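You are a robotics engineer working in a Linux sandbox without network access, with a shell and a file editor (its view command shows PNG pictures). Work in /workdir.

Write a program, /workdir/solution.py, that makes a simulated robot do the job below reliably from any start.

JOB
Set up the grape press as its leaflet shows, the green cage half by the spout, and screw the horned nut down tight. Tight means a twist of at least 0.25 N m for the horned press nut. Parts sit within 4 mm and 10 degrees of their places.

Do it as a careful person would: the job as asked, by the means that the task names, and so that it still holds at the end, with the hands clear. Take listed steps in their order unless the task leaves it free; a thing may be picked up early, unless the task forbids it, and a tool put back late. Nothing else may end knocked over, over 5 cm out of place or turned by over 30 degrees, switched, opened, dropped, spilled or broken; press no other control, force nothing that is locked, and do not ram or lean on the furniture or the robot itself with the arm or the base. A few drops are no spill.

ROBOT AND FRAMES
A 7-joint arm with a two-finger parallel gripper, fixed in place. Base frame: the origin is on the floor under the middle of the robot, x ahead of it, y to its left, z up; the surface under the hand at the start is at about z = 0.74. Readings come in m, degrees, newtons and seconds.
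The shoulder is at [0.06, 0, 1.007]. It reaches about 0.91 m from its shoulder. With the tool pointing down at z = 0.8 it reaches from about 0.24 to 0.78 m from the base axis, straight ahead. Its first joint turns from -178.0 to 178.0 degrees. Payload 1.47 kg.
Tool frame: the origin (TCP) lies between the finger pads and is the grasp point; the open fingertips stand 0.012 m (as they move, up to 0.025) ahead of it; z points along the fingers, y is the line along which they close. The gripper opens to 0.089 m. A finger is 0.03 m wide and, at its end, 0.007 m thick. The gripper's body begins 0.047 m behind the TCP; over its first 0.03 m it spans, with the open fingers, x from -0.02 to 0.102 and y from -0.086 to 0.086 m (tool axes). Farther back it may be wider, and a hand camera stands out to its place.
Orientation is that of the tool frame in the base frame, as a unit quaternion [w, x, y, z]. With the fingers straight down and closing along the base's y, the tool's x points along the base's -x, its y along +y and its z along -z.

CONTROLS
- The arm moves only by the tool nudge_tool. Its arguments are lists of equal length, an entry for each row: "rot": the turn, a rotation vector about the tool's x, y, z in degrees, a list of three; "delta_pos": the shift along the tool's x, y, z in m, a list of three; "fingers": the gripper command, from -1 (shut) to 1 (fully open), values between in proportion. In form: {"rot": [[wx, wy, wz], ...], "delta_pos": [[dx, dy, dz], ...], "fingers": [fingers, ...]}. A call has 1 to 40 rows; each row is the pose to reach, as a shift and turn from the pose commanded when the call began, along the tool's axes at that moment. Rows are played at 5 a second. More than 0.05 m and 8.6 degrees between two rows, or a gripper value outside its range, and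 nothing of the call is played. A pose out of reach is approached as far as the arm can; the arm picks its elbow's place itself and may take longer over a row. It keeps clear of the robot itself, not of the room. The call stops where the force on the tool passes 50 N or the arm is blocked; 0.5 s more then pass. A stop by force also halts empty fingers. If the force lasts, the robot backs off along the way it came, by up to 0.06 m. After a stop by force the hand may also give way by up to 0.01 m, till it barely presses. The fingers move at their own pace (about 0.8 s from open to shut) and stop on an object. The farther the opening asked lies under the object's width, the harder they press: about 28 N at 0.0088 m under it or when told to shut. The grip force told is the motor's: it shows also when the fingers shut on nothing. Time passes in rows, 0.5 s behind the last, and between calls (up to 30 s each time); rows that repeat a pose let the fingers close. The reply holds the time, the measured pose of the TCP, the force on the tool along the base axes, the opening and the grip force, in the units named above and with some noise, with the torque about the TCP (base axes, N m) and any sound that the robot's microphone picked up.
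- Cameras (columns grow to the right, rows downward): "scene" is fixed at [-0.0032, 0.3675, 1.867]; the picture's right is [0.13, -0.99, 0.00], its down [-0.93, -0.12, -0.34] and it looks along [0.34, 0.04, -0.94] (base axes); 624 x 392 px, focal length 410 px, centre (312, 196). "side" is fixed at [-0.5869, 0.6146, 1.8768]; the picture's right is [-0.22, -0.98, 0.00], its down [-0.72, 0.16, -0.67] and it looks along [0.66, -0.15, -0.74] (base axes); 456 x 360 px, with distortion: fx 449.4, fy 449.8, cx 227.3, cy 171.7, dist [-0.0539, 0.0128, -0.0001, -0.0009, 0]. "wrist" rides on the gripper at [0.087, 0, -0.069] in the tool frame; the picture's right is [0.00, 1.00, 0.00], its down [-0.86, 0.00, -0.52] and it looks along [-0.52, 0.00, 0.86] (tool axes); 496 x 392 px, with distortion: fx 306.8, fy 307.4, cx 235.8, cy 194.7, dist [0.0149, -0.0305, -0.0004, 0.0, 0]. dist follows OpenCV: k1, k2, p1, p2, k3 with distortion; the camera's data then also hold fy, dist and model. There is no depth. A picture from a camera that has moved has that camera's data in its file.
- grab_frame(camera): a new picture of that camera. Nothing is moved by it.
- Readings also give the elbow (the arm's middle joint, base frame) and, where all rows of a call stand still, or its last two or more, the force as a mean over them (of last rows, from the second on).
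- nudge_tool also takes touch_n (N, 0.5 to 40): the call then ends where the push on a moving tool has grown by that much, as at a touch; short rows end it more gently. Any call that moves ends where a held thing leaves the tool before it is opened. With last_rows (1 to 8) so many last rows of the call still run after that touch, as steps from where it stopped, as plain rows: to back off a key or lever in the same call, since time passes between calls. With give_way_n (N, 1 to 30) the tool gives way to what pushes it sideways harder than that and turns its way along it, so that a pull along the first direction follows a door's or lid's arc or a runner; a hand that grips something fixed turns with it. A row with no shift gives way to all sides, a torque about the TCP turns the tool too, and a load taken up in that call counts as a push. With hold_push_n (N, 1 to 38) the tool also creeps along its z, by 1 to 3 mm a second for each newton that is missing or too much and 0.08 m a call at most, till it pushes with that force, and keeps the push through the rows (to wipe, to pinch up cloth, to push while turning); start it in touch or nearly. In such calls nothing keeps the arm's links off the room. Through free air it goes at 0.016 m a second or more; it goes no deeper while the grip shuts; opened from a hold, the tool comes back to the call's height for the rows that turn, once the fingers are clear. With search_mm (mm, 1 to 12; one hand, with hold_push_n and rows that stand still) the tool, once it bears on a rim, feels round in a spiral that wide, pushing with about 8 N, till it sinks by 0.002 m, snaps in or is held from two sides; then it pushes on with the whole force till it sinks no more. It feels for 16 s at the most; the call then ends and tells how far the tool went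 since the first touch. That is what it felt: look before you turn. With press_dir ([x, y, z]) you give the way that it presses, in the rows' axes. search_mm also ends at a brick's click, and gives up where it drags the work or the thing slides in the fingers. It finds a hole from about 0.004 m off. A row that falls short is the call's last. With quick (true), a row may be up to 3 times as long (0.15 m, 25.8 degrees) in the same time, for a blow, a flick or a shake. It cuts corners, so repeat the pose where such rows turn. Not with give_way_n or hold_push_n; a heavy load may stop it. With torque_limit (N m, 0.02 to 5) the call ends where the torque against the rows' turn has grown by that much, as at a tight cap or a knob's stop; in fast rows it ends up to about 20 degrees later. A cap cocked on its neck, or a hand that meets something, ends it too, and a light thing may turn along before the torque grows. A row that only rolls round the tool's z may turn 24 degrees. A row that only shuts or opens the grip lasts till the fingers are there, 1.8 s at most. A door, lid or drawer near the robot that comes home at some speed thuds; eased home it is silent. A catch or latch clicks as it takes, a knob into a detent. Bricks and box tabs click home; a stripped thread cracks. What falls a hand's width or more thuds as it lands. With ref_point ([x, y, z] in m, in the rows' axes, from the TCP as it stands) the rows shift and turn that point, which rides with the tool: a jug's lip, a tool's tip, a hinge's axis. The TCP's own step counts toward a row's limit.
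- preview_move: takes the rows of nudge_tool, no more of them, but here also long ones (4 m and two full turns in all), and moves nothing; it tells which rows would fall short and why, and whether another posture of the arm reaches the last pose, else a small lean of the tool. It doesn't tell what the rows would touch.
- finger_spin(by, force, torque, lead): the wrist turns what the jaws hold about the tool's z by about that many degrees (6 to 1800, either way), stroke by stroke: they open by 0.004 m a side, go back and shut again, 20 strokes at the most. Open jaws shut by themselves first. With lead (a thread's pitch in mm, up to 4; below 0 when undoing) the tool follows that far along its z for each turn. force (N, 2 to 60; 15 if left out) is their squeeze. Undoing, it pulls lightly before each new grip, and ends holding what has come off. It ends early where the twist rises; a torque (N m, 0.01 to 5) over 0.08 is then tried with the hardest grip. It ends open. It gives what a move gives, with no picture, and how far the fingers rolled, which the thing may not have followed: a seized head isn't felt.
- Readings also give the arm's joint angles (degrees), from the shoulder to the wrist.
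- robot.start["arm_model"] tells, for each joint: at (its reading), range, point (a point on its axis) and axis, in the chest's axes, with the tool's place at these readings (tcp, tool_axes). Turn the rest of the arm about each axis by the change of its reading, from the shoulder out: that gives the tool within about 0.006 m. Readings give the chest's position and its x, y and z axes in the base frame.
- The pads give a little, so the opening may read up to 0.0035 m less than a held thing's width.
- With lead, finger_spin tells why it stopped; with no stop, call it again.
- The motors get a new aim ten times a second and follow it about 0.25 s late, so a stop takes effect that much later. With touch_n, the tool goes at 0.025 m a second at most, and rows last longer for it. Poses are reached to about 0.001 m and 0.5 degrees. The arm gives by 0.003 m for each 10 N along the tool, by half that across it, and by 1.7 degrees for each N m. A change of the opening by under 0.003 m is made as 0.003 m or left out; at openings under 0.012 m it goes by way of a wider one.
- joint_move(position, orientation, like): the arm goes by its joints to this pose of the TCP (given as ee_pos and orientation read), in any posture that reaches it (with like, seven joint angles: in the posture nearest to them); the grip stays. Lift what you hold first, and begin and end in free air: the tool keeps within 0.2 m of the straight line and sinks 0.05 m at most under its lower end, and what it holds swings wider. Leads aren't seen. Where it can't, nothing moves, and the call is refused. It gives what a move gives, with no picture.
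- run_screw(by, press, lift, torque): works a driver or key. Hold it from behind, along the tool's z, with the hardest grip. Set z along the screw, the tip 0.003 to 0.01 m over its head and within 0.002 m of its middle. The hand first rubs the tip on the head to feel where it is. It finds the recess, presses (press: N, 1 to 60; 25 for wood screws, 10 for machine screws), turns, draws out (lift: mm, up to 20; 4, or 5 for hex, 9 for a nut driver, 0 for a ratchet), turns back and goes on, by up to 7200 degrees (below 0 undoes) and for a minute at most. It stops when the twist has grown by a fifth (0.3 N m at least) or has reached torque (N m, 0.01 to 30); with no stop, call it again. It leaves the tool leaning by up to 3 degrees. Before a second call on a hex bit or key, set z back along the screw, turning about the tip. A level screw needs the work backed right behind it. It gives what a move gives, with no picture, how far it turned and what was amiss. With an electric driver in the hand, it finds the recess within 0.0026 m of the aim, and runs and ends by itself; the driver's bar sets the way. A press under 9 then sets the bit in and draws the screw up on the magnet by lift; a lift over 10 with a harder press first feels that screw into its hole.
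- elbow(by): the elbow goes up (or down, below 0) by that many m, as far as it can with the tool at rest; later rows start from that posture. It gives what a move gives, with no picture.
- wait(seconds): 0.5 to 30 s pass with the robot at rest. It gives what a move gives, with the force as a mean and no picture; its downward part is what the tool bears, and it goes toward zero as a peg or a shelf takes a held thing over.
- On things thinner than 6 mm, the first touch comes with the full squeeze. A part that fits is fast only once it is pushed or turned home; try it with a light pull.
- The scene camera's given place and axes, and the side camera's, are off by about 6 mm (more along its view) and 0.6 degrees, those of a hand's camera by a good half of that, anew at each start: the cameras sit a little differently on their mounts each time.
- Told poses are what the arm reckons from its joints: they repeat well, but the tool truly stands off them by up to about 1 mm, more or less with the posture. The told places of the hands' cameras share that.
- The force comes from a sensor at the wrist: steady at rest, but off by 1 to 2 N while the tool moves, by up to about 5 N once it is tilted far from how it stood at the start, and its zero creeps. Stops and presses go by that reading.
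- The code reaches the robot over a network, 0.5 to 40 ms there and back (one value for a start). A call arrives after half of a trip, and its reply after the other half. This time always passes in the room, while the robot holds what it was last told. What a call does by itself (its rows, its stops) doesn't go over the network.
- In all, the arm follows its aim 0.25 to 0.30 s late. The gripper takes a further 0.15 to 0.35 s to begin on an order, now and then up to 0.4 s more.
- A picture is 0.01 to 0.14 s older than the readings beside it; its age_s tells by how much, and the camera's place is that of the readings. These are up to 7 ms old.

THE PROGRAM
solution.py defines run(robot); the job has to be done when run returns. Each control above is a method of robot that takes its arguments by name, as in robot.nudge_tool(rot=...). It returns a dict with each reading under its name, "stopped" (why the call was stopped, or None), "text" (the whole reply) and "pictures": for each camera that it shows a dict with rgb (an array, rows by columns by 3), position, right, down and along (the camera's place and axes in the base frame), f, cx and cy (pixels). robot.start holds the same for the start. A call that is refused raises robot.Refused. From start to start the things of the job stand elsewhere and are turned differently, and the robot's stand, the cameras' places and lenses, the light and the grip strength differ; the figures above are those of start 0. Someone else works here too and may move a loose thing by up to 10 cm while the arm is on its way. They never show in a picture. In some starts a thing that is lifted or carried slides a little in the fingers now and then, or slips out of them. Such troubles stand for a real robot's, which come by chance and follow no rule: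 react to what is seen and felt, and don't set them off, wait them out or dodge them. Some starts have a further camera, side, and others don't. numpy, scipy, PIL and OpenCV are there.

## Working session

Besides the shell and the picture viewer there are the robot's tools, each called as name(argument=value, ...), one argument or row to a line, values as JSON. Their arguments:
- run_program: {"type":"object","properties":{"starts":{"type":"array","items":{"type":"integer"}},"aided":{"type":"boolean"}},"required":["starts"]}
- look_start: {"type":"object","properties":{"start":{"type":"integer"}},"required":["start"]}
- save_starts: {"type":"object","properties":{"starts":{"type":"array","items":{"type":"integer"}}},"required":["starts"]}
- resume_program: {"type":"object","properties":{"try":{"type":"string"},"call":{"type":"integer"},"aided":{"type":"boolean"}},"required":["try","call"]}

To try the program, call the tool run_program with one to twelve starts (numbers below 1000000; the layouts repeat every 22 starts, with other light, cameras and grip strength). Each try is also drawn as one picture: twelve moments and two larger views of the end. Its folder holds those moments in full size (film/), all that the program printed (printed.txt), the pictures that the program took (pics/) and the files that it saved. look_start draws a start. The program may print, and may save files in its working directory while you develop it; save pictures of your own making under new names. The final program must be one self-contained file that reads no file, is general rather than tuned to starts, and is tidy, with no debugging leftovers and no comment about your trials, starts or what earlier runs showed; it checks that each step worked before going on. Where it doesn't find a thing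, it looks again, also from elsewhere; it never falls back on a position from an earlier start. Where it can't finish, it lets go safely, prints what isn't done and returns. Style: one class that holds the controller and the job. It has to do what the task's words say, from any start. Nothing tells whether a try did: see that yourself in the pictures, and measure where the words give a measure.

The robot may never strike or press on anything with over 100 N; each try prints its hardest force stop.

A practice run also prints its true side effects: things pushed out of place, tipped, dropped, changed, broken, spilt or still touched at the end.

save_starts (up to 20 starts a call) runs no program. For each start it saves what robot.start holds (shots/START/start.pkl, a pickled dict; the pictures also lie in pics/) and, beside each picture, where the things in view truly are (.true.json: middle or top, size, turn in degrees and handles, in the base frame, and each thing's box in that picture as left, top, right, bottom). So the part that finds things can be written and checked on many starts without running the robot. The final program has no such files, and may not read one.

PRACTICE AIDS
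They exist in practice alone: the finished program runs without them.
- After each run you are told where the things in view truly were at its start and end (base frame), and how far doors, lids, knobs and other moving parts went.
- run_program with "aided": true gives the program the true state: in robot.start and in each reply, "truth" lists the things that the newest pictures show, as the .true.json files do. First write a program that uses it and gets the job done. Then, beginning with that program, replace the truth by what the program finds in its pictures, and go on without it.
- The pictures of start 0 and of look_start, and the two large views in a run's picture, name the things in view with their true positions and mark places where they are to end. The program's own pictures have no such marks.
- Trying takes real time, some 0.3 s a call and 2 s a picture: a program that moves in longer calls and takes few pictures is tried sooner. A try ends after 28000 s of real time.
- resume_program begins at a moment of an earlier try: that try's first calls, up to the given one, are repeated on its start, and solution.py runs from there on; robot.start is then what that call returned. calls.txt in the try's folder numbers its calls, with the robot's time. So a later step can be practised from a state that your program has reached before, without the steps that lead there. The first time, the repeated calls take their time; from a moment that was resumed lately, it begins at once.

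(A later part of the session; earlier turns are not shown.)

```bash
cd /workdir; sed -n 440,870p src/e_job.py
```

```text
                angles = posture(self.arm, pose @ way.tool)
                if angles is not None and posture(self.arm, raised(pose, over) @ way.tool) is not None:
                    cost = norm(untwist(inv(exact) @ pose)) / 3 + abs(angles[6]) / 200
                    options.append(Bag(pose=pose, cost=cost))
        best = None
        for option in sorted(options, key=lambda option: option.cost):
            if best and option.cost + 1 >= best.cost:
                break
            clear = self.room(option.pose @ way.tool, way.width + 4, things)
            option.cost += 6 / max(clear, 0.1)
            if clear >= 0.5 and (not best or option.cost < best.cost):
                best = option
        return best

    def fudges(self, name, way, pose):
        """Poses at or close by the seat: a block may have to leave room for the inner finger."""
        if name != "block":
            return [pose]
        outward = np.sign(apply(inv(pose), self.press.pose[:3, 3])[1]) * -1
        end = np.sign(way.pads[0, 3])
        return [pose @ frame(0, outward * out, 0, outward * end * yaw)
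                for out, yaw in ((0, 0), (0.7, 2), (1.2, 3), (1.8, 4))]

    def racked(self, thing):
        return thing.name in RACKED and tilt(thing.pose) < 10 and thing.pose[2, 3] < self.table + 0.025

    def strays(self):
        """The loose parts that lie in the press or on other things, the highest first."""
        found = []
        for thing in self.loose():
            middle = apply(thing.pose, thing.shape.middle)
            points = apply(thing.pose, thing.shape.points)
            under = points[points[:, 2] < middle[2]] - (0, 0, 3 * MM)
            if not self.racked(thing) and gap(under, self.others(thing), 0, overhangs=True) < -1:
                found.append((middle[2], thing))
        return [thing for _, thing in sorted(found, key=lambda item: -item[0])]

    def plan(self, task):
        """The next move toward this task. Parts that lie in the way are cleared first."""
        parts, strays = [thing for thing in self.loose() if thing.name == task.name], self.strays()
        if len(strays) > 1 or strays and strays[0].name != task.name:
            parts, plan = strays, self.to_rack(strays[0]) or self.detour(strays[:1])
        elif parts:
            parts, things = strays or parts, self.others(strays[0]) if strays else self.things
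            plan = (self.direct(task, parts, things) or self.to_rack(parts[0])
                    or self.detour(parts, task, things))
        else:
            raise RuntimeError(f"the {task.label} was not found")
        return plan or self.make_room(parts[0])

    def make_room(self, part):
        """A way to move off one of the loose parts that hem this one in."""
        points = apply(part.pose, part.shape.points)
        gaps = [(gap(points, [other], 50), other) for other in self.loose()
                if other is not part and not self.racked(other)]
        for distance, other in sorted(gaps, key=lambda item: item[0]):
            plan = distance < 50 and self.detour([other])
            if plan:
                return plan
        raise RuntimeError(f"no way was found to take the {part.name}")

    def to_rack(self, part):
        """A way to stand a fallen part in the slot of the rack that it came from, if there is one."""
        slot = self.slots.get(part.name)
        return slot and not self.racked(part) and self.direct(slot, [part], self.others(part))

    def direct(self, task, parts, things):
        """The cheapest way to take one of these parts straight to the seat, if there is one."""
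        seat, best = self.press.pose @ task.seat, None
        for way in sorted(self.grips(task.name), key=lambda way: way.cost):
            if best and way.cost + 2.3 >= best.cost:
                break
            place = self.place_plan(task, way, seat, things)
            for pick in filter(None, (self.pick_plan(part, way, self.others(part)) for part in parts if place)):
                cost = pick.cost + place.cost + norm(pick.pose[:3, 3] - seat[:3, 3]) * 4 * (len(parts) > 1)
                if not best or cost < best.cost:
                    best = Bag(pick=pick, task=task, seat=place.pose, cost=cost)
        return best

    def detour(self, parts, task=None, things=None):
        """A way to move one of these parts to a free spot on the table; with a task, to one from
        which it can go on to its seat. If it can't be turned upright yet, it is moved as it lies."""
        name = parts[0].name
        ways = sorted(self.grips(name) + self.rough_grips(name), key=lambda way: (way.slack, way.cost))
        picks = [self.pick_plan(part, way, self.others(part)) for part in parts for way in ways]
        picks = sorted(filter(None, picks), key=lambda pick: pick.cost + 2 * pick.pose[2, 2])
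        ends = sorted((way for way in ways if task and way.slack < 5),
                      key=lambda way: not self.place_plan(task, way, self.press.pose @ task.seat, things))
        for angle in (*SET_DOWNS.get(name, (0, 25, 45, 65, 75)), None):
            options = ((pick, pick.thing.pose if angle is None else tipped(pick.way, angle)) for pick in picks)
            for pick, turn in islice((o for o in options if from_above(name, o[1], o[0].way)), 6):
                if angle is None or angle > 80 and name in ("black", "green"):
                    onward = (way for way in ways if from_above(name, np.eye(4), way))
                else:
                    onward = ends if not 0 < angle < 80 else []
                onward = list(islice((way for way in onward if from_above(name, turn, way)), 4))
                there = Bag(name=name, shape=pick.thing.shape, pose=pick.thing.pose)
                others = self.others(pick.thing)
                for there.pose in islice(self.free_spots(pick.thing, turn), 72):
                    plans = (self.pick_plan(there, way, others) for way in [pick.way, *onward])
                    good = (plan and plan.approach is None for plan in plans)
                    if next(good) and (not onward or any(good)):
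                        return Bag(pick=pick, task=step(name, name), seat=there.pose)
        return None

    def free_spots(self, thing, turn):
        """Poses on the table with room round the part when it is turned like this; those that
        are near and in easy reach come first."""
        points, middle = apply(turn, thing.shape.points), apply(turn, thing.shape.middle)
        rest = frame(*-middle[:2] / MM, -points[:, 2].min() / MM) @ turn
        spots = [self.press.pose @ frame(x, y) for x in range(-120, 241, 30) for y in range(-420, 421, 30)]
        others = self.others(thing)
        room = [gap(spot[None, :3, 3], others, 90) for spot in spots]
        costs = [abs(norm((spot[:3, 3] - self.arm.points[0])[:2]) - 0.5) - 3 * clear * MM
                 + 0.7 * norm((spot - thing.pose)[:2, 3]) for spot, clear in zip(spots, room)]
        for k in np.argsort(costs):
            for yaw in range(0, 360, 30) if room[k] > 30 else ():
                pose = spots[k] @ frame(yaw=yaw) @ rest
                points = apply(pose, thing.shape.points)
                inside = (points[:, :2] @ self.area[:, :2].T + self.area[:, 2]).max() < 0
                if inside and gap(points, others) > 15:
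                    yield pose

    # ------------------------------------------------------------ handling

    def hover(self, pose, things):
        """The lowest of a few heights over the pose at which the open hand has room."""
        for height in (95, 130, 170):
            if gap(self.hand_points(raised(pose, height), OPEN), things) > 12:
                break
        return raised(pose, height)

    def grasp(self, plan):
        """Looks at the part from close by and takes it."""
        thing, way = plan.thing, plan.way
        approach = (0, 0, 0) if plan.approach is None else plan.approach
        self.focus = apply(thing.pose, thing.shape.middle)
        self.travel(self.hover(shifted(plan.pose, approach * np.array([1, 1, 0])), self.things))
        self.set_fingers(OPEN)
        fit = self.refit(thing, [self.snap()])
        if fit.mean < 0.2 and fit.count.sum() > 15:
            raise RuntimeError(f"the {thing.name} is not where it was")
        thing.pose = fit.pose
        pose = (level(thing.pose, way.pads) if tilt(thing.pose) < 4 else thing.pose) @ way.tool
        pose[2, 3] += max(0, self.table + 0.5 * MM - self.hand_points(pose, way.width)[:, 2].min())
        self.set_fingers(plan.opening)
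        self.go(raised(shifted(pose, approach), 30), touch_n=6)
        if plan.approach is not None:
            self.go(self.trimmed(shifted(pose, approach)), 2.5, touch_n=5)
        self.go(self.trimmed(pose), 2.5, touch_n=5)
        self.set_fingers(0)
        if self.width < 1.5 or abs(self.width + 0.5 - way.width) > way.slack:
            raise RuntimeError(f"the fingers closed to {self.width:.0f} mm on the {thing.name}")
        view, pads = self.snap(), self.tool @ inv(way.tool) @ way.pads
        slip = untwist(inv(pads) @ thing.pose @ way.pads) * [1, 0, 1, 0, 1, 0]
        expected = pads @ twist(slip) @ inv(way.pads)
        fit = fit_part(thing.name, expected, [view], self.others(thing), [1.5, 1.5, 0.2, 0.3, 0.3, 1.0])
        fit = fit_held(thing.name, expected, view, self.others(thing), fit)
        if fit.mean < 0.25 and fit.count.sum() > 15:
            raise RuntimeError(f"the {thing.name} does not lie in the fingers as it should")
        thing.in_hand, thing.way, thing.origin = inv(view.tool) @ fit.pose, way, fit.pose
        thing.least = max(1, min(self.width, way.width) - 5 - 4 * (way.slack > 5))    # the opening
        if self.racked(thing):
            x, y, z = apply(inv(self.press.pose), fit.pose[:3, 3]) / MM
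            yaw = heading((inv(self.press.pose) @ fit.pose)[:, 0])
            self.slots[thing.name] = step("slot", thing.name, x, y, z, yaw, entry=30 - z)
        self.held = thing
        self.forget(thing)

    def lift(self):
        """Lifts the held part, sliding it out first if it lies under the basin's rim."""
        self.go(raised(self.aim, 3), 1.5)
        points = self.load_points(self.tool)
        if points[:, 2].min() < self.table + 0.01 and gap(points, [self.press]) < 2:
            for way in (polar(r, a)[0] for r in range(4, 80, 4) for a in range(0, 360, 20)):
                there = points + way * MM
                if gap(there, [self.press], 4) > 3 and gap(there, self.things, 1) > 0:
                    self.go(shifted(self.aim, way), 3, touch_n=6)
                    break
        self.go(raised(self.aim, 35 if self.held.name in RACKED else 12), 6)

    def inspect(self):
        """Finds the held part and the press in one picture; gives the press's pose as seen."""
        thing, view = self.held, self.snap()
        back, pads = inv(view.pose), thing.way.pads
        covers = [(other.shape, back @ other.pose) for other in self.things]
        expected, fits = view.tool @ thing.in_hand, []
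        for slid in np.arange(0, 21, 2.5):
            held = raised(expected @ pads, -slid)
            fit = fit_edges([(view, thing.shape, covers)], lambda x: [back @ held @ twist(x) @ inv(pads)],
                            [0.5, 0.3, 1.5, 0.5, 1.5, 0.5], (6, 4, 3, 2, 2))
            fit.pose, fit.mean = held @ twist(fit.x) @ inv(pads), fit.mean - 0.05 * bool(slid)
            fits.append(fit)
        fit = fit_held(thing.name, expected, view, self.things, max(fits, key=lambda fit: fit.mean))
        thing.pose = fit.pose
        if fit.mean < 0.2 and fit.count.sum() > 15:
            thing.in_hand = inv(view.tool) @ raised(expected, -20)    # it may hang low
            raise RuntimeError(f"the {thing.name} does not show in the fingers as it should")
        thing.in_hand = inv(view.tool) @ thing.pose
        return fit_part("press", self.press.pose, [view], self.others(self.press) + [thing],
                        [0.7, 0.7, 0.4, 0, 0, 0], (3, 2, 2)).pose

    def put(self, task, seat):
        """Brings the held part over its seat, lines it up by sight and sets it in."""
        thing = self.held
        local = inv(self.press.pose) @ seat
        lobby = shifted(seat, self.press.pose[:3, :3] @ task.lobby)
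        self.carry(lobby @ inv(thing.in_hand))
        if (self.tool @ thing.in_hand - lobby)[2, 3] > 20 * MM:
            self.inspect()
            self.follow([lobby @ inv(thing.in_hand)], touch_n=6)
        for _ in range(2):
            goal = self.inspect() @ local @ inv(thing.in_hand)
            if gap(self.hand_points(goal, self.width), self.things) < -2:
                raise RuntimeError(f"the {thing.name} has shifted too far in the fingers")
            if not (self.move(self.trimmed(raised(goal, task.lobby[2])), 3, touch_n=6)
                    or self.move(self.trimmed(raised(goal, task.entry + 4)), 2, touch_n=6)):
                if self.lower(self.trimmed(goal), seat[2, 3], task.entry > 0):
                    return
            self.go(raised(self.aim, max(5, task.lobby[2] + (goal - self.aim)[2, 3] / MM)), 4)
        raise RuntimeError(f"the {thing.name} did not go down to its seat")

    def lower(self, goal, floor, guided):
        """Lowers the tool to the goal and tells whether the held part has come down to the floor.
        Where a guided part catches, it is eased off and tried a little to the side."""
        asides = [(0, 0, 0), *polar(1.5, range(0, 360, 90)), *polar(3, range(30, 390, 60))]
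        for aside in asides * 2 if guided else asides[:1]:
            target, height = shifted(goal, aside), (self.aim - goal)[2, 3] / MM
            if height < 15 and norm(aside) > 2:
                continue
            self.move(raised(target, height), 1, touch_n=8)
            if height < 15:
                self.move(raised(target, -3), 0.6, touch_n=3)
            elif not (self.move(raised(target, height - 10), 0.7, touch_n=5)
                      or self.move(raised(target, 5), 3, touch_n=6)):
                self.move(raised(goal, 5), 1, touch_n=8)
                self.move(raised(goal, -3), 0.6, touch_n=3)
            self.inspect()
            if self.held.pose[2, 3] - floor < 2.5 * MM:
                return True
            self.go(raised(self.aim, 2.5), 1.5)
        return False

    def release(self):
        """Opens the fingers as far as there is room and draws them off the part."""
        thing, self.held = self.held, None
        thing.pose = self.tool @ thing.in_hand
        play = max((min(self.room(self.tool, thing.way.width + 2 * play, self.things), play), play)
                   for play in (2, 3.5, 6))[1]
        self.set_fingers(thing.way.width + 2 * play)
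        self.things.append(thing)
        start = self.aim
        self.go(raised(start, 25), 5)
        self.go(self.hover(start, self.things))
        self.set_fingers(OPEN)
        return thing

    def fit_in(self, task):
        """Takes a part to its seat, or to a spot on the way, and sees that it stays there."""
        plan = self.plan(task)
        plan.pick.way.cost += 0.7    # if this try fails, another grip is preferred
        self.grasp(plan.pick)
        self.lift()
        self.put(plan.task, plan.seat)
        thing = self.release()
        if tilt(plan.seat) < 1:
            thing.pose = level(thing.pose, thing.way.pads)
            thing.pose[2, 3] = plan.seat[2, 3]
        fit = self.refit(thing, [self.snap()])
        if fit.mean < (0.33 if tilt(plan.seat) < 1 else 0.48):
            raise RuntimeError(f"the {thing.name} did not stay as it was put")
        thing.pose = self.settled(thing.name, standard(thing.name, fit.pose))
        if plan.task is task:
            if not sits(thing.name, thing.pose, self.press.pose @ task.seat):
                raise RuntimeError(f"the {task.label} does not sit well")
            thing.task = task
        plan.pick.way.cost -= 0.7

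    # ------------------------------------------------------------ the nut

    def turn(self, axis, by, rate, **options):
        """Turns the tool clockwise about an upright axis, rate degrees a row, and tells why it
        was stopped, if it was."""
        n = int(abs(by) / rate) + 1
        for first in range(0, n, 40):
            turns_by = (frame(yaw=-by / n * (k + 1)) for k in range(min(40, n - first)))
            stopped = self.play([axis @ turn @ inv(axis) @ self.aim for turn in turns_by], **options)
            if stopped:
                return stopped
        return None

    def take_nut(self, nut, pose):
        """Looks at the nut, finds it on the spindle and takes it by its hub; pose is the grip
        as expected. Gives the axis to turn the commanded pose about."""
        view, way = self.snap(), self.grips("nut")[0]
        axis = fit_part("press", self.press.pose, [view], self.others(self.press),
                        [0.7, 0.7, 0.4, 0, 0, 0], (3, 2, 2)).pose
        expected = level(pose @ inv(way.tool), np.eye(4))
        expected[:2, 3] = axis[:2, 3]
        fits = [fit_part("nut", expected @ frame(yaw=yaw), [view], self.others(nut), [0.5, 0.5, 1, 0, 0, 3])
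                for yaw in (0, -12, 12, 24, 36, 48)]
        fit = max(fits, key=lambda fit: fit.mean)
        if fit.mean < 0.35:
            raise RuntimeError("the nut does not show on the spindle")
        nut.pose = fit.pose
        pose = nut.pose @ way.tool
        self.go(raised(pose, 35))
        self.go(self.trimmed(pose), 4, touch_n=5)
        pivot = self.trimmed(axis)
        self.set_fingers(0)
        if abs(self.width - way.width) > 4:
            raise RuntimeError("the fingers missed the nut's hub")
        return pivot

    def tighten(self, axis, zero):
        """Turns on in small steps, in which the fingers come to bear on the horns, and tells
        whether the nut has withstood the twist asked. zero is the twist read in free air."""
        twists = [0.0]
        while self.reading["joint angles"][6] < 165 and len(twists) < 120:
            self.turn(axis, 0.7 if twists[-1] > 0.7 * TIGHT else 1.5, 1)
            self.call("wait", seconds=0.5)
            twists.append(self.reading["moment"][2] - zero)
            if min(twists[-2:]) > TIGHT:
                self.turn(axis, -2, 1)
                return True
        return False

    def screw_down(self):
        """Turns the nut down half a turn at a time, and tightens it once it meets its seat."""
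        nut = next(thing for thing in self.things if thing.name == "nut")
        way, stiff = self.grips("nut")[0], False
        pose = min((nut.pose @ frame(yaw=yaw) @ way.tool for yaw in turns("nut")),
                   key=lambda pose: abs(self.wrist_angle(pose) + 60))
        self.travel(raised(pose, 45))
        self.set_fingers(way.width + 14)
        for _ in range(22):
            zero = self.reading["moment"][2]
            axis = self.take_nut(nut, pose)
            in_hand = inv(self.tool) @ nut.pose
            slack = (nut.pose[2, 3] - self.table) / MM - NUT_SEAT
            if stiff and slack < 2.5:
                self.tight = self.tighten(axis, zero)
            else:
                stiff = self.turn(axis, 160 - self.reading["joint angles"][6], 2.5 if slack < 1.5 else 7,
                                  hold_push_n=4, torque_limit=0.35)
            nut.pose = level(self.tool @ in_hand, np.eye(4))
            self.set_fingers(way.width + 14)
            self.aim = self.tool
            self.go(raised(self.aim, 45), 12)
            if self.tight:
                return
            back = 180 * (self.reading["joint angles"][6] > 35)
            self.turn(axis, -back, 7.5)
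            pose = nut.pose @ frame(yaw=back) @ way.tool
        raise RuntimeError("the nut did not get tight")

    def wrist_angle(self, pose):
        angles = posture(self.arm, pose)
        return np.inf if angles is None else angles[6]

    # ------------------------------------------------------------ the job

    def let_go(self):
        """Empties the hand and lifts it clear. A held part is put back where it was taken or,
        failing that, set down on what is under it."""
        try:
            self.call("wait", seconds=1)
            if self.held:
                thing = self.held
                self.follow(self.ascent(self.aim)[:1], stride=6)
                self.put(step(thing.name, thing.name, entry=30 * (thing.name in RACKED)), thing.origin)
        except RuntimeError:
            if self.held:
                self.move(raised(self.aim, -(self.aim[2, 3] - self.table) / MM), 3, touch_n=4)
        if self.held:
            self.release()
        if self.fingers < OPEN:
            self.set_fingers(max(self.fingers, self.width + 8))
        self.move(raised(self.aim, 30), 5)
        self.follow(self.ascent(self.aim))
        self.set_fingers(OPEN)

    def recover(self):
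        """After a mishap, frees the hand and finds out how things lie where it happened."""
        self.let_go()
        views = self.look_round(np.r_[self.focus[:2], self.table + 0.04])
        self.review(views)
        self.search(views, [self.focus], 0.5)
        self.check_seated(views)
        if self.missing():
            self.survey(views)

    def to_do(self):
        return [task for task in STEPS if not any(thing.task is task for thing in self.things)]

    def work(self):
        """Does the steps in their order, and takes each up again after a mishap."""
        tries, upset = Counter(), False
        while not self.tight:
            left = len(self.to_do())
            tries[left] += 1
            if tries[left] > TRIES:
                raise RuntimeError("a step has failed too often")
            try:
                if upset:
                    self.recover()
                upset = False
                if self.to_do():
                    self.fit_in(self.to_do()[0])
                else:
                    self.screw_down()
            except RuntimeError as error:
                upset = True
                print(f"Looking again: {error}.")

    def run(self):
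        try:
            self.survey(self.calibrate(*self.find_press()))
            self.work()
        except RuntimeError as error:
            print(f"Stopping: {error}.")
        try:
            self.let_go()
        except RuntimeError as error:
            print(f"The hand may not be clear: {error}.")
        undone = [task.label for task in self.to_do()] + ["tightening the nut"] * (not self.tight)
        print("Not done: " + ", ".join(undone) + "." if undone else "The press is set up and tight.")


def run(robot):
    PressJob(robot).run()
```

```bash
cd /workdir; cat src/b_vision.py src/c_find.py
```

```text
# ---------------------------------------------------------------- pictures

def make_view(picture, tcp=None, opening=None):
    """Prepares a picture; for the wrist camera, the TCP's place and the opening come with it."""
    rgb = cv2.GaussianBlur(picture["rgb"].astype(np.float32), (0, 0), 0.7)
    mix = np.array([[0.3, 0.5, 0.2], [0.8, -0.8, 0], [0.35, 0.35, -0.7]], np.float32)
    pose, tool = np.eye(4), None
    axes = np.c_[picture["right"], picture["down"], picture["along"]]
    pose[:3, :3] = Rotation.from_matrix(axes).as_matrix()
    pose[:3, 3] = picture["position"]
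    if tcp is not None:
        tool = pose @ inv(CAMERA)
        tool[:3, 3] = tcp
    return Bag(rgb=rgb, tone=rgb @ mix.T, pose=pose, tool=tool, opening=opening,
               focal=np.array([picture["f"], picture.get("fy", picture["f"])]),
               centre=np.array([picture["cx"], picture["cy"]]),
               dist=picture.get("dist", np.zeros(5)))


def project(view, points):
    """Pixels of points that are given in the camera's frame."""
    x, y = np.clip(points[:, :2] / np.maximum(points[:, 2:], 0.01), -3, 3).T
    k1, k2, p1, p2, k3 = view.dist
    s = np.minimum(x * x + y * y, 1.5)
    gain = 1 + s * (k1 + s * (k2 + s * k3))
    return np.c_[x * gain + 2 * p1 * x * y + p2 * (s + 2 * x * x),
                 y * gain + 2 * p2 * x * y + p1 * (s + 2 * y * y)] * view.focal + view.centre


def sample(image, pixels):
    pixels = pixels.astype(np.float32)
    return cv2.remap(image, pixels[..., 0], pixels[..., 1], cv2.INTER_LINEAR,
                     borderMode=cv2.BORDER_REPLICATE)


def outline(edges, pose):
    """Points and directions of a model's edges as a camera sees them; pose is in its frame."""
    points, along = apply(pose, edges[:, :3]), edges[:, 3:6] @ pose[:3, :3].T
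    return points + edges[:, 6:] * unit(np.cross(along, points)), along


def hidden(points, model, pose, skin=0.4 * MM):
    """Which points lie behind the model; points and pose are in the camera's frame."""
    back = inv(pose)
    eye, points = back[:3, 3], apply(back, points)
    rays, out = unit(points - eye), np.zeros(len(points), bool)
    for body in model.bodies:
        to_body = body.middle - eye
        i = np.flatnonzero(~out & (to_body @ to_body - (rays @ to_body) ** 2 < body.radius ** 2))
        if len(i):
            near = points[i] @ body.planes[:, :3].T + body.planes[:, 3] + skin
            far = body.planes[:, :3] @ eye + body.planes[:, 3] + skin
            t = near / (near - far + 1e-12)
            enter = np.where(near > 0, np.where(far > 0, 2.0, t), 0.0).max(1)
            leave = np.where((near <= 0) & (far > 0), t, 1.0).min(1)
            out[i] = enter < leave
    return out


def in_sight(view, points, covers=()):
    """Which points (camera frame) show in the picture, past the fingers and (model, pose) covers."""
    pixels, size = project(view, points), np.array(view.rgb.shape[1::-1])
    ok = (points[:, 2] > 0.03) & (pixels > 4).all(1) & (pixels < size - 5).all(1)
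    if view.tool is not None:
        fingers = hand_shape(round(view.opening)).fingers
        ok[ok] = ~hidden(points[ok], fingers, inv(view.pose) @ view.tool, -1.2 * MM)
    for model, pose in covers:
        ok[ok] = ~hidden(points[ok], model, pose)
    return ok


def visible_edges(view, model, pose, covers):
    points, along = outline(model.edges, pose)
    broadside = norm(np.cross(along, unit(points)), axis=1) > 0.15
    return model.edges[broadside & in_sight(view, points, [(model, pose), *covers])]


def search_edges(view, edges, pose, reach):
    """Looks across each model edge, up to reach pixels, for the nearest clear edge of the picture."""
    points, along = outline(edges, pose)
    pixels = project(view, points)
    along = unit(project(view, points + along * 1e-4) - pixels)
    normal = along[:, ::-1] * [1, -1]
    steps = np.arange(-reach - 1.0, reach + 1.1, 0.5)
    across = pixels[:, None] + steps[None, :, None] * normal[:, None]
    tone = sum(sample(view.tone, across + k * along[:, None]) for k in (-1.2, 0, 1.2)) / 3
    slope = norm(tone[:, 2:] - tone[:, :-2], axis=2)
    left, mid, right, steps = slope[:, :-2], slope[:, 1:-1], slope[:, 2:], steps[2:-2]
    clarity = np.where((mid >= left) & (mid > right), mid ** 2 / (mid ** 2 + 25), 0)
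    best = (clarity * mid ** 0.25 * np.exp(-1.5 * (steps / reach) ** 2)).argmax(1)
    pick = np.arange(len(pixels)), best
    peak = np.clip((right - left)[pick] / ((2 * mid - left - right)[pick] + 1e-6), -1, 1)
    return pixels, normal, steps[best] + 0.25 * peak, clarity[pick]


def fit_edges(sights, poses, spread, reaches=(6, 4, 3, 2, 2)):
    """Finds the parameters x for which the models' edges lie on the edges of the pictures.

    sights lists (view, model, covers), poses(x) gives each model's pose in its camera, and
    spread tells how far from zero each parameter is expected. The result holds x and, for each
    sight, the number of edge samples in view and the share of them that the picture supports.
    """
    spread = np.maximum(np.asarray(spread, float), 1e-6)
    x = np.zeros(len(spread))
    support = np.zeros(len(sights))
    for reach in reaches:
        now = poses(x)
        edges = [visible_edges(view, model, pose, covers)
                 for (view, model, covers), pose in zip(sights, now)]
        count = np.array([len(e) for e in edges])
        used = np.flatnonzero(count)
        if count.sum() < 8:
            return Bag(x=x, count=count, support=support * 0, mean=0.0)
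        found = [search_edges(sights[i][0], edges[i], now[i], reach) for i in used]
        pixels, normal, offset, clarity = (np.concatenate(a) for a in zip(*found))

        def across(moved):
            parts = [project(sights[i][0], outline(edges[i], moved[i])[0]) for i in used]
            return ((np.vstack(parts) - pixels) * normal).sum(1)

        slopes = np.array([across(poses(x + d / 100)) * 100 if d.max() > 1e-5 else offset * 0
                           for d in np.diag(spread)]).T
        step = np.zeros(len(x))
        for scale in reach * np.array([1.0, 0.5, 0.3, 0.2, 0.2]):
            weight = clarity / (1 + ((offset - slopes @ step) / scale) ** 2) ** 2
            step = np.linalg.solve((slopes.T * weight) @ slopes + np.eye(len(x)),
                                   slopes.T @ (weight * offset) - x / spread)
        x = x + step * spread
    agree = clarity * (abs(offset - slopes @ step) < 0.9)
    support[used] = [a.mean() for a in np.split(agree, np.cumsum(count[used])[:-1])]
    return Bag(x=x, count=count, support=support, mean=float(agree.mean()))


# ---------------------------------------------------------------- finding parts

def kind(count, colour, face, period, proof, foot=0):
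    """count: how many there are; face: the height of the face that shows from above;
    period: the turn after which it looks the same (0 if round); proof: the least sum of
    likeness and edge support that counts as found; foot: its height over the table."""
    return Bag(count=count, colour=colour, face=face, period=period, proof=proof, foot=foot)


KINDS = dict(press=kind(1, "red", 46, 360, 1.9), green=kind(1, "wood", 82, 360, 1.3),
             black=kind(1, "wood", 82, 360, 1.3), board=kind(2, "wood", 14, 360, 1.75),
             block=kind(6, "wood", 24, 180, 2.05), rack=kind(1, "wood", 30, 180, 2.0),
             plate=kind(1, "red", 13, 180, 1.7), nut=kind(1, "dark", 22, 180, 1.5),
             strainer=kind(1, "shiny", 39, 180, 1.8, foot=16), pin=kind(2, "shiny", 77, 0, 1.8),
             ring=kind(1, "shiny", 9, 0, 1.9), sleeve=kind(1, "hollow", 60, 0, 1.7))
RACKED = ("pin", "strainer")
CELL = 2 * MM


def colour_map(view, name):
    """How well each pixel has the named colour (0 to 1), judged against the table's own."""
    r, g, b = np.log(view.rgb + 8).transpose(2, 0, 1)
    layers = np.array([r - b, r - 2 * g + b, (r + g + b) / 3])
    upper = layers[:, :len(r) * 5 // 8].reshape(3, -1)
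    table = np.median(upper[:, upper[0] <= np.percentile(upper[0], 35)], axis=1)
    warm, red, light = layers - table[:, None, None]

    def ramp(values, low, high):
        return np.clip((values - low) / (high - low), 0, 1)

    return dict(red=lambda: ramp(red, 0.2, 0.35),
                wood=lambda: ramp(warm, 0.3, 0.5) * ramp(red, 0.42, 0.27),
                green=lambda: ramp(red, -0.15, -0.3) * ramp(light, 0.2, 0),
                shiny=lambda: np.maximum(ramp(red, -0.2, -0.33), ramp(light, 0.25, 0.42)),
                glint=lambda: ramp(cv2.morphologyEx(light, cv2.MORPH_TOPHAT, np.ones((13, 13))), 0.1, 0.3)
                * ramp(warm, 0.6, 0.45),
                dark=lambda: ramp(light, -0.15, -0.4) * ramp(warm, 0.6, 0.4),
                white=lambda: ramp(light, 0.1, 0.25) * ramp(abs(warm - 0.34), 0.16, 0.1),
                hollow=lambda: ramp(light, -0.5, -1.0))[name]().astype(np.float32)


def mosaic(views, colour, height):
    """Lays the views flat on a level plane. The layers are the colour and the edges' direction."""
    feet = [view.pose[:3, 3] + view.pose[:3, 2] * (height - view.pose[2, 3]) / view.pose[2, 2]
            for view in views]
    extent = [min(0.9, 0.85 * norm(foot - view.pose[:3, 3])) for foot, view in zip(feet, views)]
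    low = np.min([foot[:2] - e for foot, e in zip(feet, extent)], axis=0)
    high = np.max([foot[:2] + e for foot, e in zip(feet, extent)], axis=0)
    total = np.zeros((*((high - low) / CELL + 2).astype(int), 4), np.float32)
    for view, foot, e in zip(views, feet, extent):
        (i, j), n = ((foot[:2] - e - low) / CELL).astype(int), int(2 * e / CELL)
        grid = np.stack(np.mgrid[i:i + n, j:j + n], axis=2).reshape(-1, 2) * CELL + low
        points = apply(inv(view.pose), np.c_[grid, np.full(len(grid), height)])
        pixels = project(view, points).reshape(n, n, 2)
        steepness = (view.pose[2, 3] - height) / norm(points, axis=1)
        weight = (in_sight(view, points) * steepness ** 6).reshape(n, n, 1)
        dx, dy = np.gradient(sample(view.tone, pixels), axis=(0, 1))
        energy = (dx * dx + dy * dy).sum(2) + 30
        layers = [sample(colour_map(view, colour), pixels), (dx * dx - dy * dy).sum(2) / energy,
                  2 * (dx * dy).sum(2) / energy, np.ones((n, n))]
        total[i:i + n, j:j + n] += np.dstack(layers) * weight
    return total[..., :3] / (total[..., 3:] + 0.002), low


@lru_cache(maxsize=None)
def template(name, yaw):
    """What the mosaic looks like round a part that stands at this yaw."""
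    model, face, turn = SHAPES[name], KINDS[name].face * MM, frame(yaw=yaw)
    half = int(norm(model.points[:, :2], axis=1).max() / CELL) + 6
    inside = np.zeros((2 * half + 1, 2 * half + 1), np.uint8)
    for body in model.bodies:
        if -0.012 < body.points[:, 2].max() - face < 0.018:
            rim = apply(turn, body.points)[:, 1::-1] / CELL + half
            cv2.fillConvexPoly(inside, cv2.convexHull((rim * 16).astype(np.int32)), 1, shift=4)
    core = cv2.erode(inside, np.ones((2, 2) if name == "nut" else (3, 3), np.uint8))
    around = cv2.dilate(inside, np.ones((9, 9), np.uint8)) - cv2.dilate(inside, np.ones((3, 3), np.uint8))
    layers = np.zeros((*inside.shape, 3), np.float32)
    layers[..., 0] = core / core.sum() - 0.7 * around / around.sum()
    above = frame(z=-5000) @ turn
    points, along = outline(model.edges, above)
    keep = (abs(points[:, 2] + 5 - face) < 0.0095) & (abs(along[:, 2]) < 0.5)
    keep[keep] = ~hidden(points[keep], model, above)
    angle = 2 * np.arctan2(along[keep, 1], along[keep, 0])
    i, j = (points[keep, :2] / CELL + half).round().astype(int).T
    np.add.at(layers[..., 1:], (i, j), -np.c_[np.cos(angle), np.sin(angle)] / keep.sum())
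    return layers


def candidates(name, views, table, most):
    """The places where the views look most like this part, as (score, pose), the best first."""
    part = KINDS[name]
    layers, low = mosaic(views, part.colour, table + (part.foot + part.face) * MM)
    yaws = np.arange(0, part.period, 5) if part.period else [0]
    half = len(template(name, 0)) // 2
    layers = np.pad(layers, ((half, half), (half, half), (0, 0)))
    best, turned = -np.inf, 0
    for yaw in yaws:
        score = cv2.matchTemplate(layers, template(name, yaw), cv2.TM_CCORR)
        best, turned = np.maximum(best, score), np.where(score > best, yaw, turned)
    found = []
    for _ in range(most):
        i, j = np.unravel_index(best.argmax(), best.shape)
        x, y = (low + np.array([i, j]) * CELL) / MM
        found.append((float(best[i, j]), frame(x, y, table / MM + part.foot, turned[i, j])))
        best[max(0, i - 8):i + 9, max(0, j - 8):j + 9] = -1
    return found


def looks(name, pose, distance=0.3):
    """The name of the model that a part, turned like this, looks like from this distance."""
    return "glint" if name == "pin" and abs(pose[2, 2]) < 0.65 and distance > 0.18 else name


def fit_part(name, pose, views, others, spread, reaches=(5, 4, 3, 2, 2)):
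    """Refines a part's pose in the views; others are the things that may hide it. The spread
    is that of the shifts and turns along the base axes."""
    backs, origin = [inv(view.pose) for view in views], frame(*pose[:3, 3] / MM)
    turned = inv(origin) @ pose
    model = SHAPES[looks(name, pose, norm((views[0].pose - pose)[:3, 3]))]
    sights = [(view, model, [(o.shape, back @ o.pose) for o in others]) for view, back in zip(views, backs)]
    fit = fit_edges(sights, lambda x: np.array(backs) @ (origin @ twist(x) @ turned), spread, reaches)
    fit.pose = origin @ twist(fit.x) @ turned
    return fit


def fit_held(name, pose, view, others, fit):
    """A better fit than the one given, if that is poor and the part has turned in the fingers."""
    if fit.mean > 0.3:
        return fit
    wide = fit_part(name, pose, [view], others, [3] * 6, (20, 14, 10, 6, 4, 3, 2))
    return wide if wide.mean > fit.mean + 0.15 else fit


def greenness(pose, views):
    """How green the places are where the green cage half has its lugs."""
    lugs = np.vstack([polar(6, range(0, 360, 45), 65, (0, y)) for y in (96, -96)]) * MM
    values = [[0.0]]
    for view in views:
        points = apply(inv(view.pose) @ pose, lugs)
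        colours = sample(colour_map(view, "green"), project(view, points)[None])[0]
        values.append(colours[in_sight(view, points)])
    return np.concatenate(values).mean()


def leaflet_shape(views, press):
    """A body round the white sheet that leans away behind the press, in the press's frame."""
    layers, low = mosaic(views, "white", press[2, 3])
    white = cv2.morphologyEx((layers[..., 0] > 0.6).astype(np.uint8), cv2.MORPH_OPEN, np.ones((3, 3)))
    cells = np.argwhere(white) * CELL + low
    foot = apply(inv(press), np.c_[cells, np.full(len(cells), press[2, 3])]) / MM
    foot = foot[foot[:, 0] < -125]
    if len(foot) < 200:
        return None
    foot = foot[ConvexHull(foot[:, :2]).vertices]
    return shape(solid(np.r_[foot, foot + (-120, 0, 270)]))


# ---------------------------------------------------------------- finding parts that have fallen

RESTS = dict(strainer=(85,), sleeve=(0, 90), board=(0, 150), block=(0, 90), black=(0, 90, -90),
             green=(0, 90, -90), pin=(86, 180), plate=(0, 180), ring=(0, 90), nut=(0, 180))
TIPS = [np.eye(4)] + [twist(np.r_[0, 0, 0, axis]) for angle in (10, 20, 32, 45, 60)
                      for axis in polar(angle, range(0, 360, 30))]


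def traces(name, view, things, blur):
    """What the picture shows that no known thing explains: in two layers the direction of edges,
    as a doubled angle, and in a third the colour of the part that is sought."""
    dy, dx = np.gradient(view.tone, axis=(0, 1))
    energy = (dx * dx + dy * dy).sum(2) + 12
    colour = colour_map(view, "glint" if name == "pin" else KINDS[name].colour)
    if name == "sleeve":    # it takes on the colours round it
        colour[:] = 0.6
    field = np.dstack([(dx * dx - dy * dy).sum(2) / energy, 2 * (dx * dy).sum(2) / energy, colour])
    covers = [(thing.shape, inv(view.pose) @ thing.pose) for thing in things]
    for model, pose in covers:
        for pixel in project(view, outline(visible_edges(view, model, pose, covers), pose)[0]):
            cv2.circle(field, pixel.round().astype(int).tolist(), 2, (0, 0, 0.3), -1)
    white = cv2.dilate((colour_map(view, "white") > 0.3).astype(np.uint8), np.ones((5, 5)))
    for patch in cv2.findContours(white, cv2.RETR_EXTERNAL, cv2.CHAIN_APPROX_SIMPLE)[0]:
        if cv2.contourArea(patch) > 2500:    # the leaflet, whose drawings could mislead
            cv2.fillConvexPoly(field, cv2.convexHull(patch), (0, 0, 0))
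    return cv2.GaussianBlur(np.pad(field[1:-1, 1:-1], ((1, 1), (1, 1), (0, 0))), (0, 0), blur)


@lru_cache(maxsize=None)
def aspect(name, eye):
    """Points and directions of the edges that show from this side of a part."""
    model = SHAPES[name]
    pose = frame(*-(model.middle + 0.33 * unit(np.array(eye))) / MM)
    points, along = outline(model.edges, pose)
    keep = np.flatnonzero(~hidden(points, model, pose) & (norm(np.cross(along, unit(points)), axis=1) > 0.3))
    keep = keep[::len(keep) // 70 + 1]
    return points[keep] - pose[:3, 3], along[keep]


def agreement(name, turn, middles, views, fields):
    """For each view, how well the traces match a part with this orientation and its middle at
    these places."""
    scores, centre, middle = [], middles.mean(0), SHAPES[name].middle
    core = SHAPES[looks(name, turn)].core
    core = core[::len(core) // 20 + 1]
    for view, field in zip(views, fields):
        back = inv(view.pose)
        eye = (unit((view.pose[:3, 3] - centre) @ turn) * 5).round()
        points, along = aspect(looks(name, turn), tuple(eye))
        points, along, inner = (a @ (back[:3, :3] @ turn).T for a in (points - middle, along, core - middle))
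        near, n = points + apply(back, centre), len(points)
        angle = 2 * np.arctan2(*(project(view, near + along * MM) - project(view, near)).T[::-1])
        pixels = project(view, (apply(back, middles)[:, None] + np.r_[points, inner]).reshape(-1, 3))
        found = sample(field, pixels.reshape(len(middles), -1, 2))
        edges = -(found[:, :n, 0] @ np.cos(angle) + found[:, :n, 1] @ np.sin(angle)) / (n + 15)
        scores.append(edges + 0.5 * np.minimum(found[:, n:, 2].mean(1), 0.7) - 0.3)
    return np.array(scores)


def resting_poses(name, views, things, centre, reach=25):
    """Lets the part come to rest in many ways on the table and the things round the centre, and
    gives the poses that match the pictures best."""
    model, cell = SHAPES[name], 3 * MM
    rim = int(norm(model.points - model.middle, axis=1).max() / cell) + 2
    span = np.arange(-2 * reach - rim, 2 * reach + rim + 1) * cell
    grid = np.stack(np.meshgrid(span, span, indexing="ij"), axis=2) + centre[:2]
    ground = relief(things, centre, 0)(grid)
    windows = np.lib.stride_tricks.sliding_window_view(ground, (4 * reach + 1,) * 2)[..., ::2, ::2]
    places, floor = grid[rim:-rim:2, rim:-rim:2].reshape(-1, 2), windows[rim - 1:rim + 2, rim - 1:rim + 2]
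    floors = (np.full(len(places), centre[2]), floor.min((0, 1)).ravel())
    fields = [traces(name, view, things, 2.5) for view in views]
    body, found = thinned(model.points, max(5, rim / 3) * MM) - model.middle, []
    for pitch in RESTS[name]:
        for yaw in range(0, 360 if pitch else KINDS[name].period or 1, 12):
            turns_by = [(tip @ frame(yaw=yaw, pitch=pitch))[:3, :3] for tip in TIPS]
            heights = []
            for turn in turns_by:
                points = body @ turn.T
                i, j = (points[:, :2] / cell).round().astype(int).T + rim
                heights.append((windows[i, j] - points[:, 2, None, None].astype(np.float32)).max(0).ravel())
            tips, depth = np.argmin(heights, 0), -(body @ turns_by[0][2]).min()
            trials = [(turns_by[k], np.c_[places, heights[k]][(tips == k) | (k == 0)]) for k in range(len(TIPS))]
            trials += [(turns_by[0], np.c_[places, z + depth][heights[0] > z + depth + 4 * MM]) for z in floors]
            for turn, middles in (trial for trial in trials if len(trial[1])):
                scores = agreement(name, turn, middles, views, fields).mean(0)
                found += [(scores[k], turn, middles[k]) for k in np.argsort(-scores)[:4]]
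    poses = []
    for score, turn, middle in sorted(found, key=lambda item: -item[0])[:400]:
        pose = np.eye(4)
        pose[:3, :3], pose[:3, 3] = turn, middle - turn @ model.middle
        if all(abs(apply(pose, body[::7]) - apply(other, body[::7])).max() > 12 * MM for other in poses):
            poses.append(pose)
    return poses[:20]


def standard(name, pose):
    """Of the poses in which a part looks the same, the one most upright; if it is round and
    does not stand, with its y level."""
    middle = frame(*SHAPES[name].middle / MM)
    rolls = dict(block=(0, 90, 180, 270), ring=(0, 180), sleeve=(0, 180)).get(name, (0,))
    pose = min((pose @ middle @ frame(roll=roll) @ inv(middle) for roll in rolls), key=tilt)
    if name == "strainer" and pose[2, 0] > 0:
        return pose @ frame(yaw=180)
    return pose if KINDS[name].period else pose @ frame(yaw=heading(-pose[2]))


def lookalikes(name, pose):
    """Poses close by, or turned over, that could be taken for this one."""
    over = frame(z=2 * dict(board=7, plate=4.5).get(name, SHAPES[name].middle[2] / MM), roll=180)
    aside = [shifted(pose, by) for by in polar(4, range(0, 360, 60))]
    return [pose @ over, pose @ frame(yaw=18), pose @ frame(yaw=-18), *aside]


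def hunt(name, views, things, centre, guesses):
    """Fits of a part that may lie anyhow near the centre, which is on the table. Their proof
    tells how sure they are, and the best comes first."""
    views = [view for view in views if in_sight(view, apply(inv(view.pose), [centre]))[0]]
    views = sorted(views, key=lambda view: -unit(centre - view.pose[:3, 3]) @ view.pose[:3, 2])[:5]
    if len(views) < 2:
        return []
    model, fields = SHAPES[name], [traces(name, view, things, 0.8) for view in views]

    def weigh(pose, stages):
        for spread, reaches in stages:
            fit = fit_part(name, pose, views, things, spread, reaches)
            pose = fit.pose = standard(name, fit.pose)
        in_view = min(1, fit.count.sum() / (0.45 * len(model.edges) * len(views)))
        core = apply(pose, model.core[::len(model.core) // 20 + 1])
        buried = np.mean([gap(point[None], things, 0, overhangs=True) < -1 for point in core])
        sunk = (centre[2] - apply(pose, model.points)[:, 2].min()) / MM
        match = agreement(name, pose[:3, :3], apply(pose, [model.middle]), views, fields)[:, 0]
        knob_hidden = name == "board" and pose[2, 2] < -0.3    # this would spare it its faintest edges
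        fit.proof = (np.average(match, weights=fit.count + 0.1 * len(model.edges))
                     + (fit.mean - 0.25) * in_view ** 0.5 - 0.15 * knob_hidden
                     - max(0, buried - 0.2) - max(0, sunk - 3) / 10)
        return fit

    coarse, fine = ([5, 5, 3, 5, 5, 8], (7, 5, 3)), ([2, 2, 2, 4, 4, 4], (3, 2, 2))
    fits = [weigh(pose, [coarse, fine]) for pose in [*guesses, *resting_poses(name, views, things, centre)]]
    best = -np.inf
    while (fits := sorted(fits, key=lambda fit: -fit.proof))[0].proof > best + 0.02:
        best = fits[0].proof
        fits += [weigh(pose, [fine, fine]) for pose in lookalikes(name, fits[0].pose)]
    return fits
```

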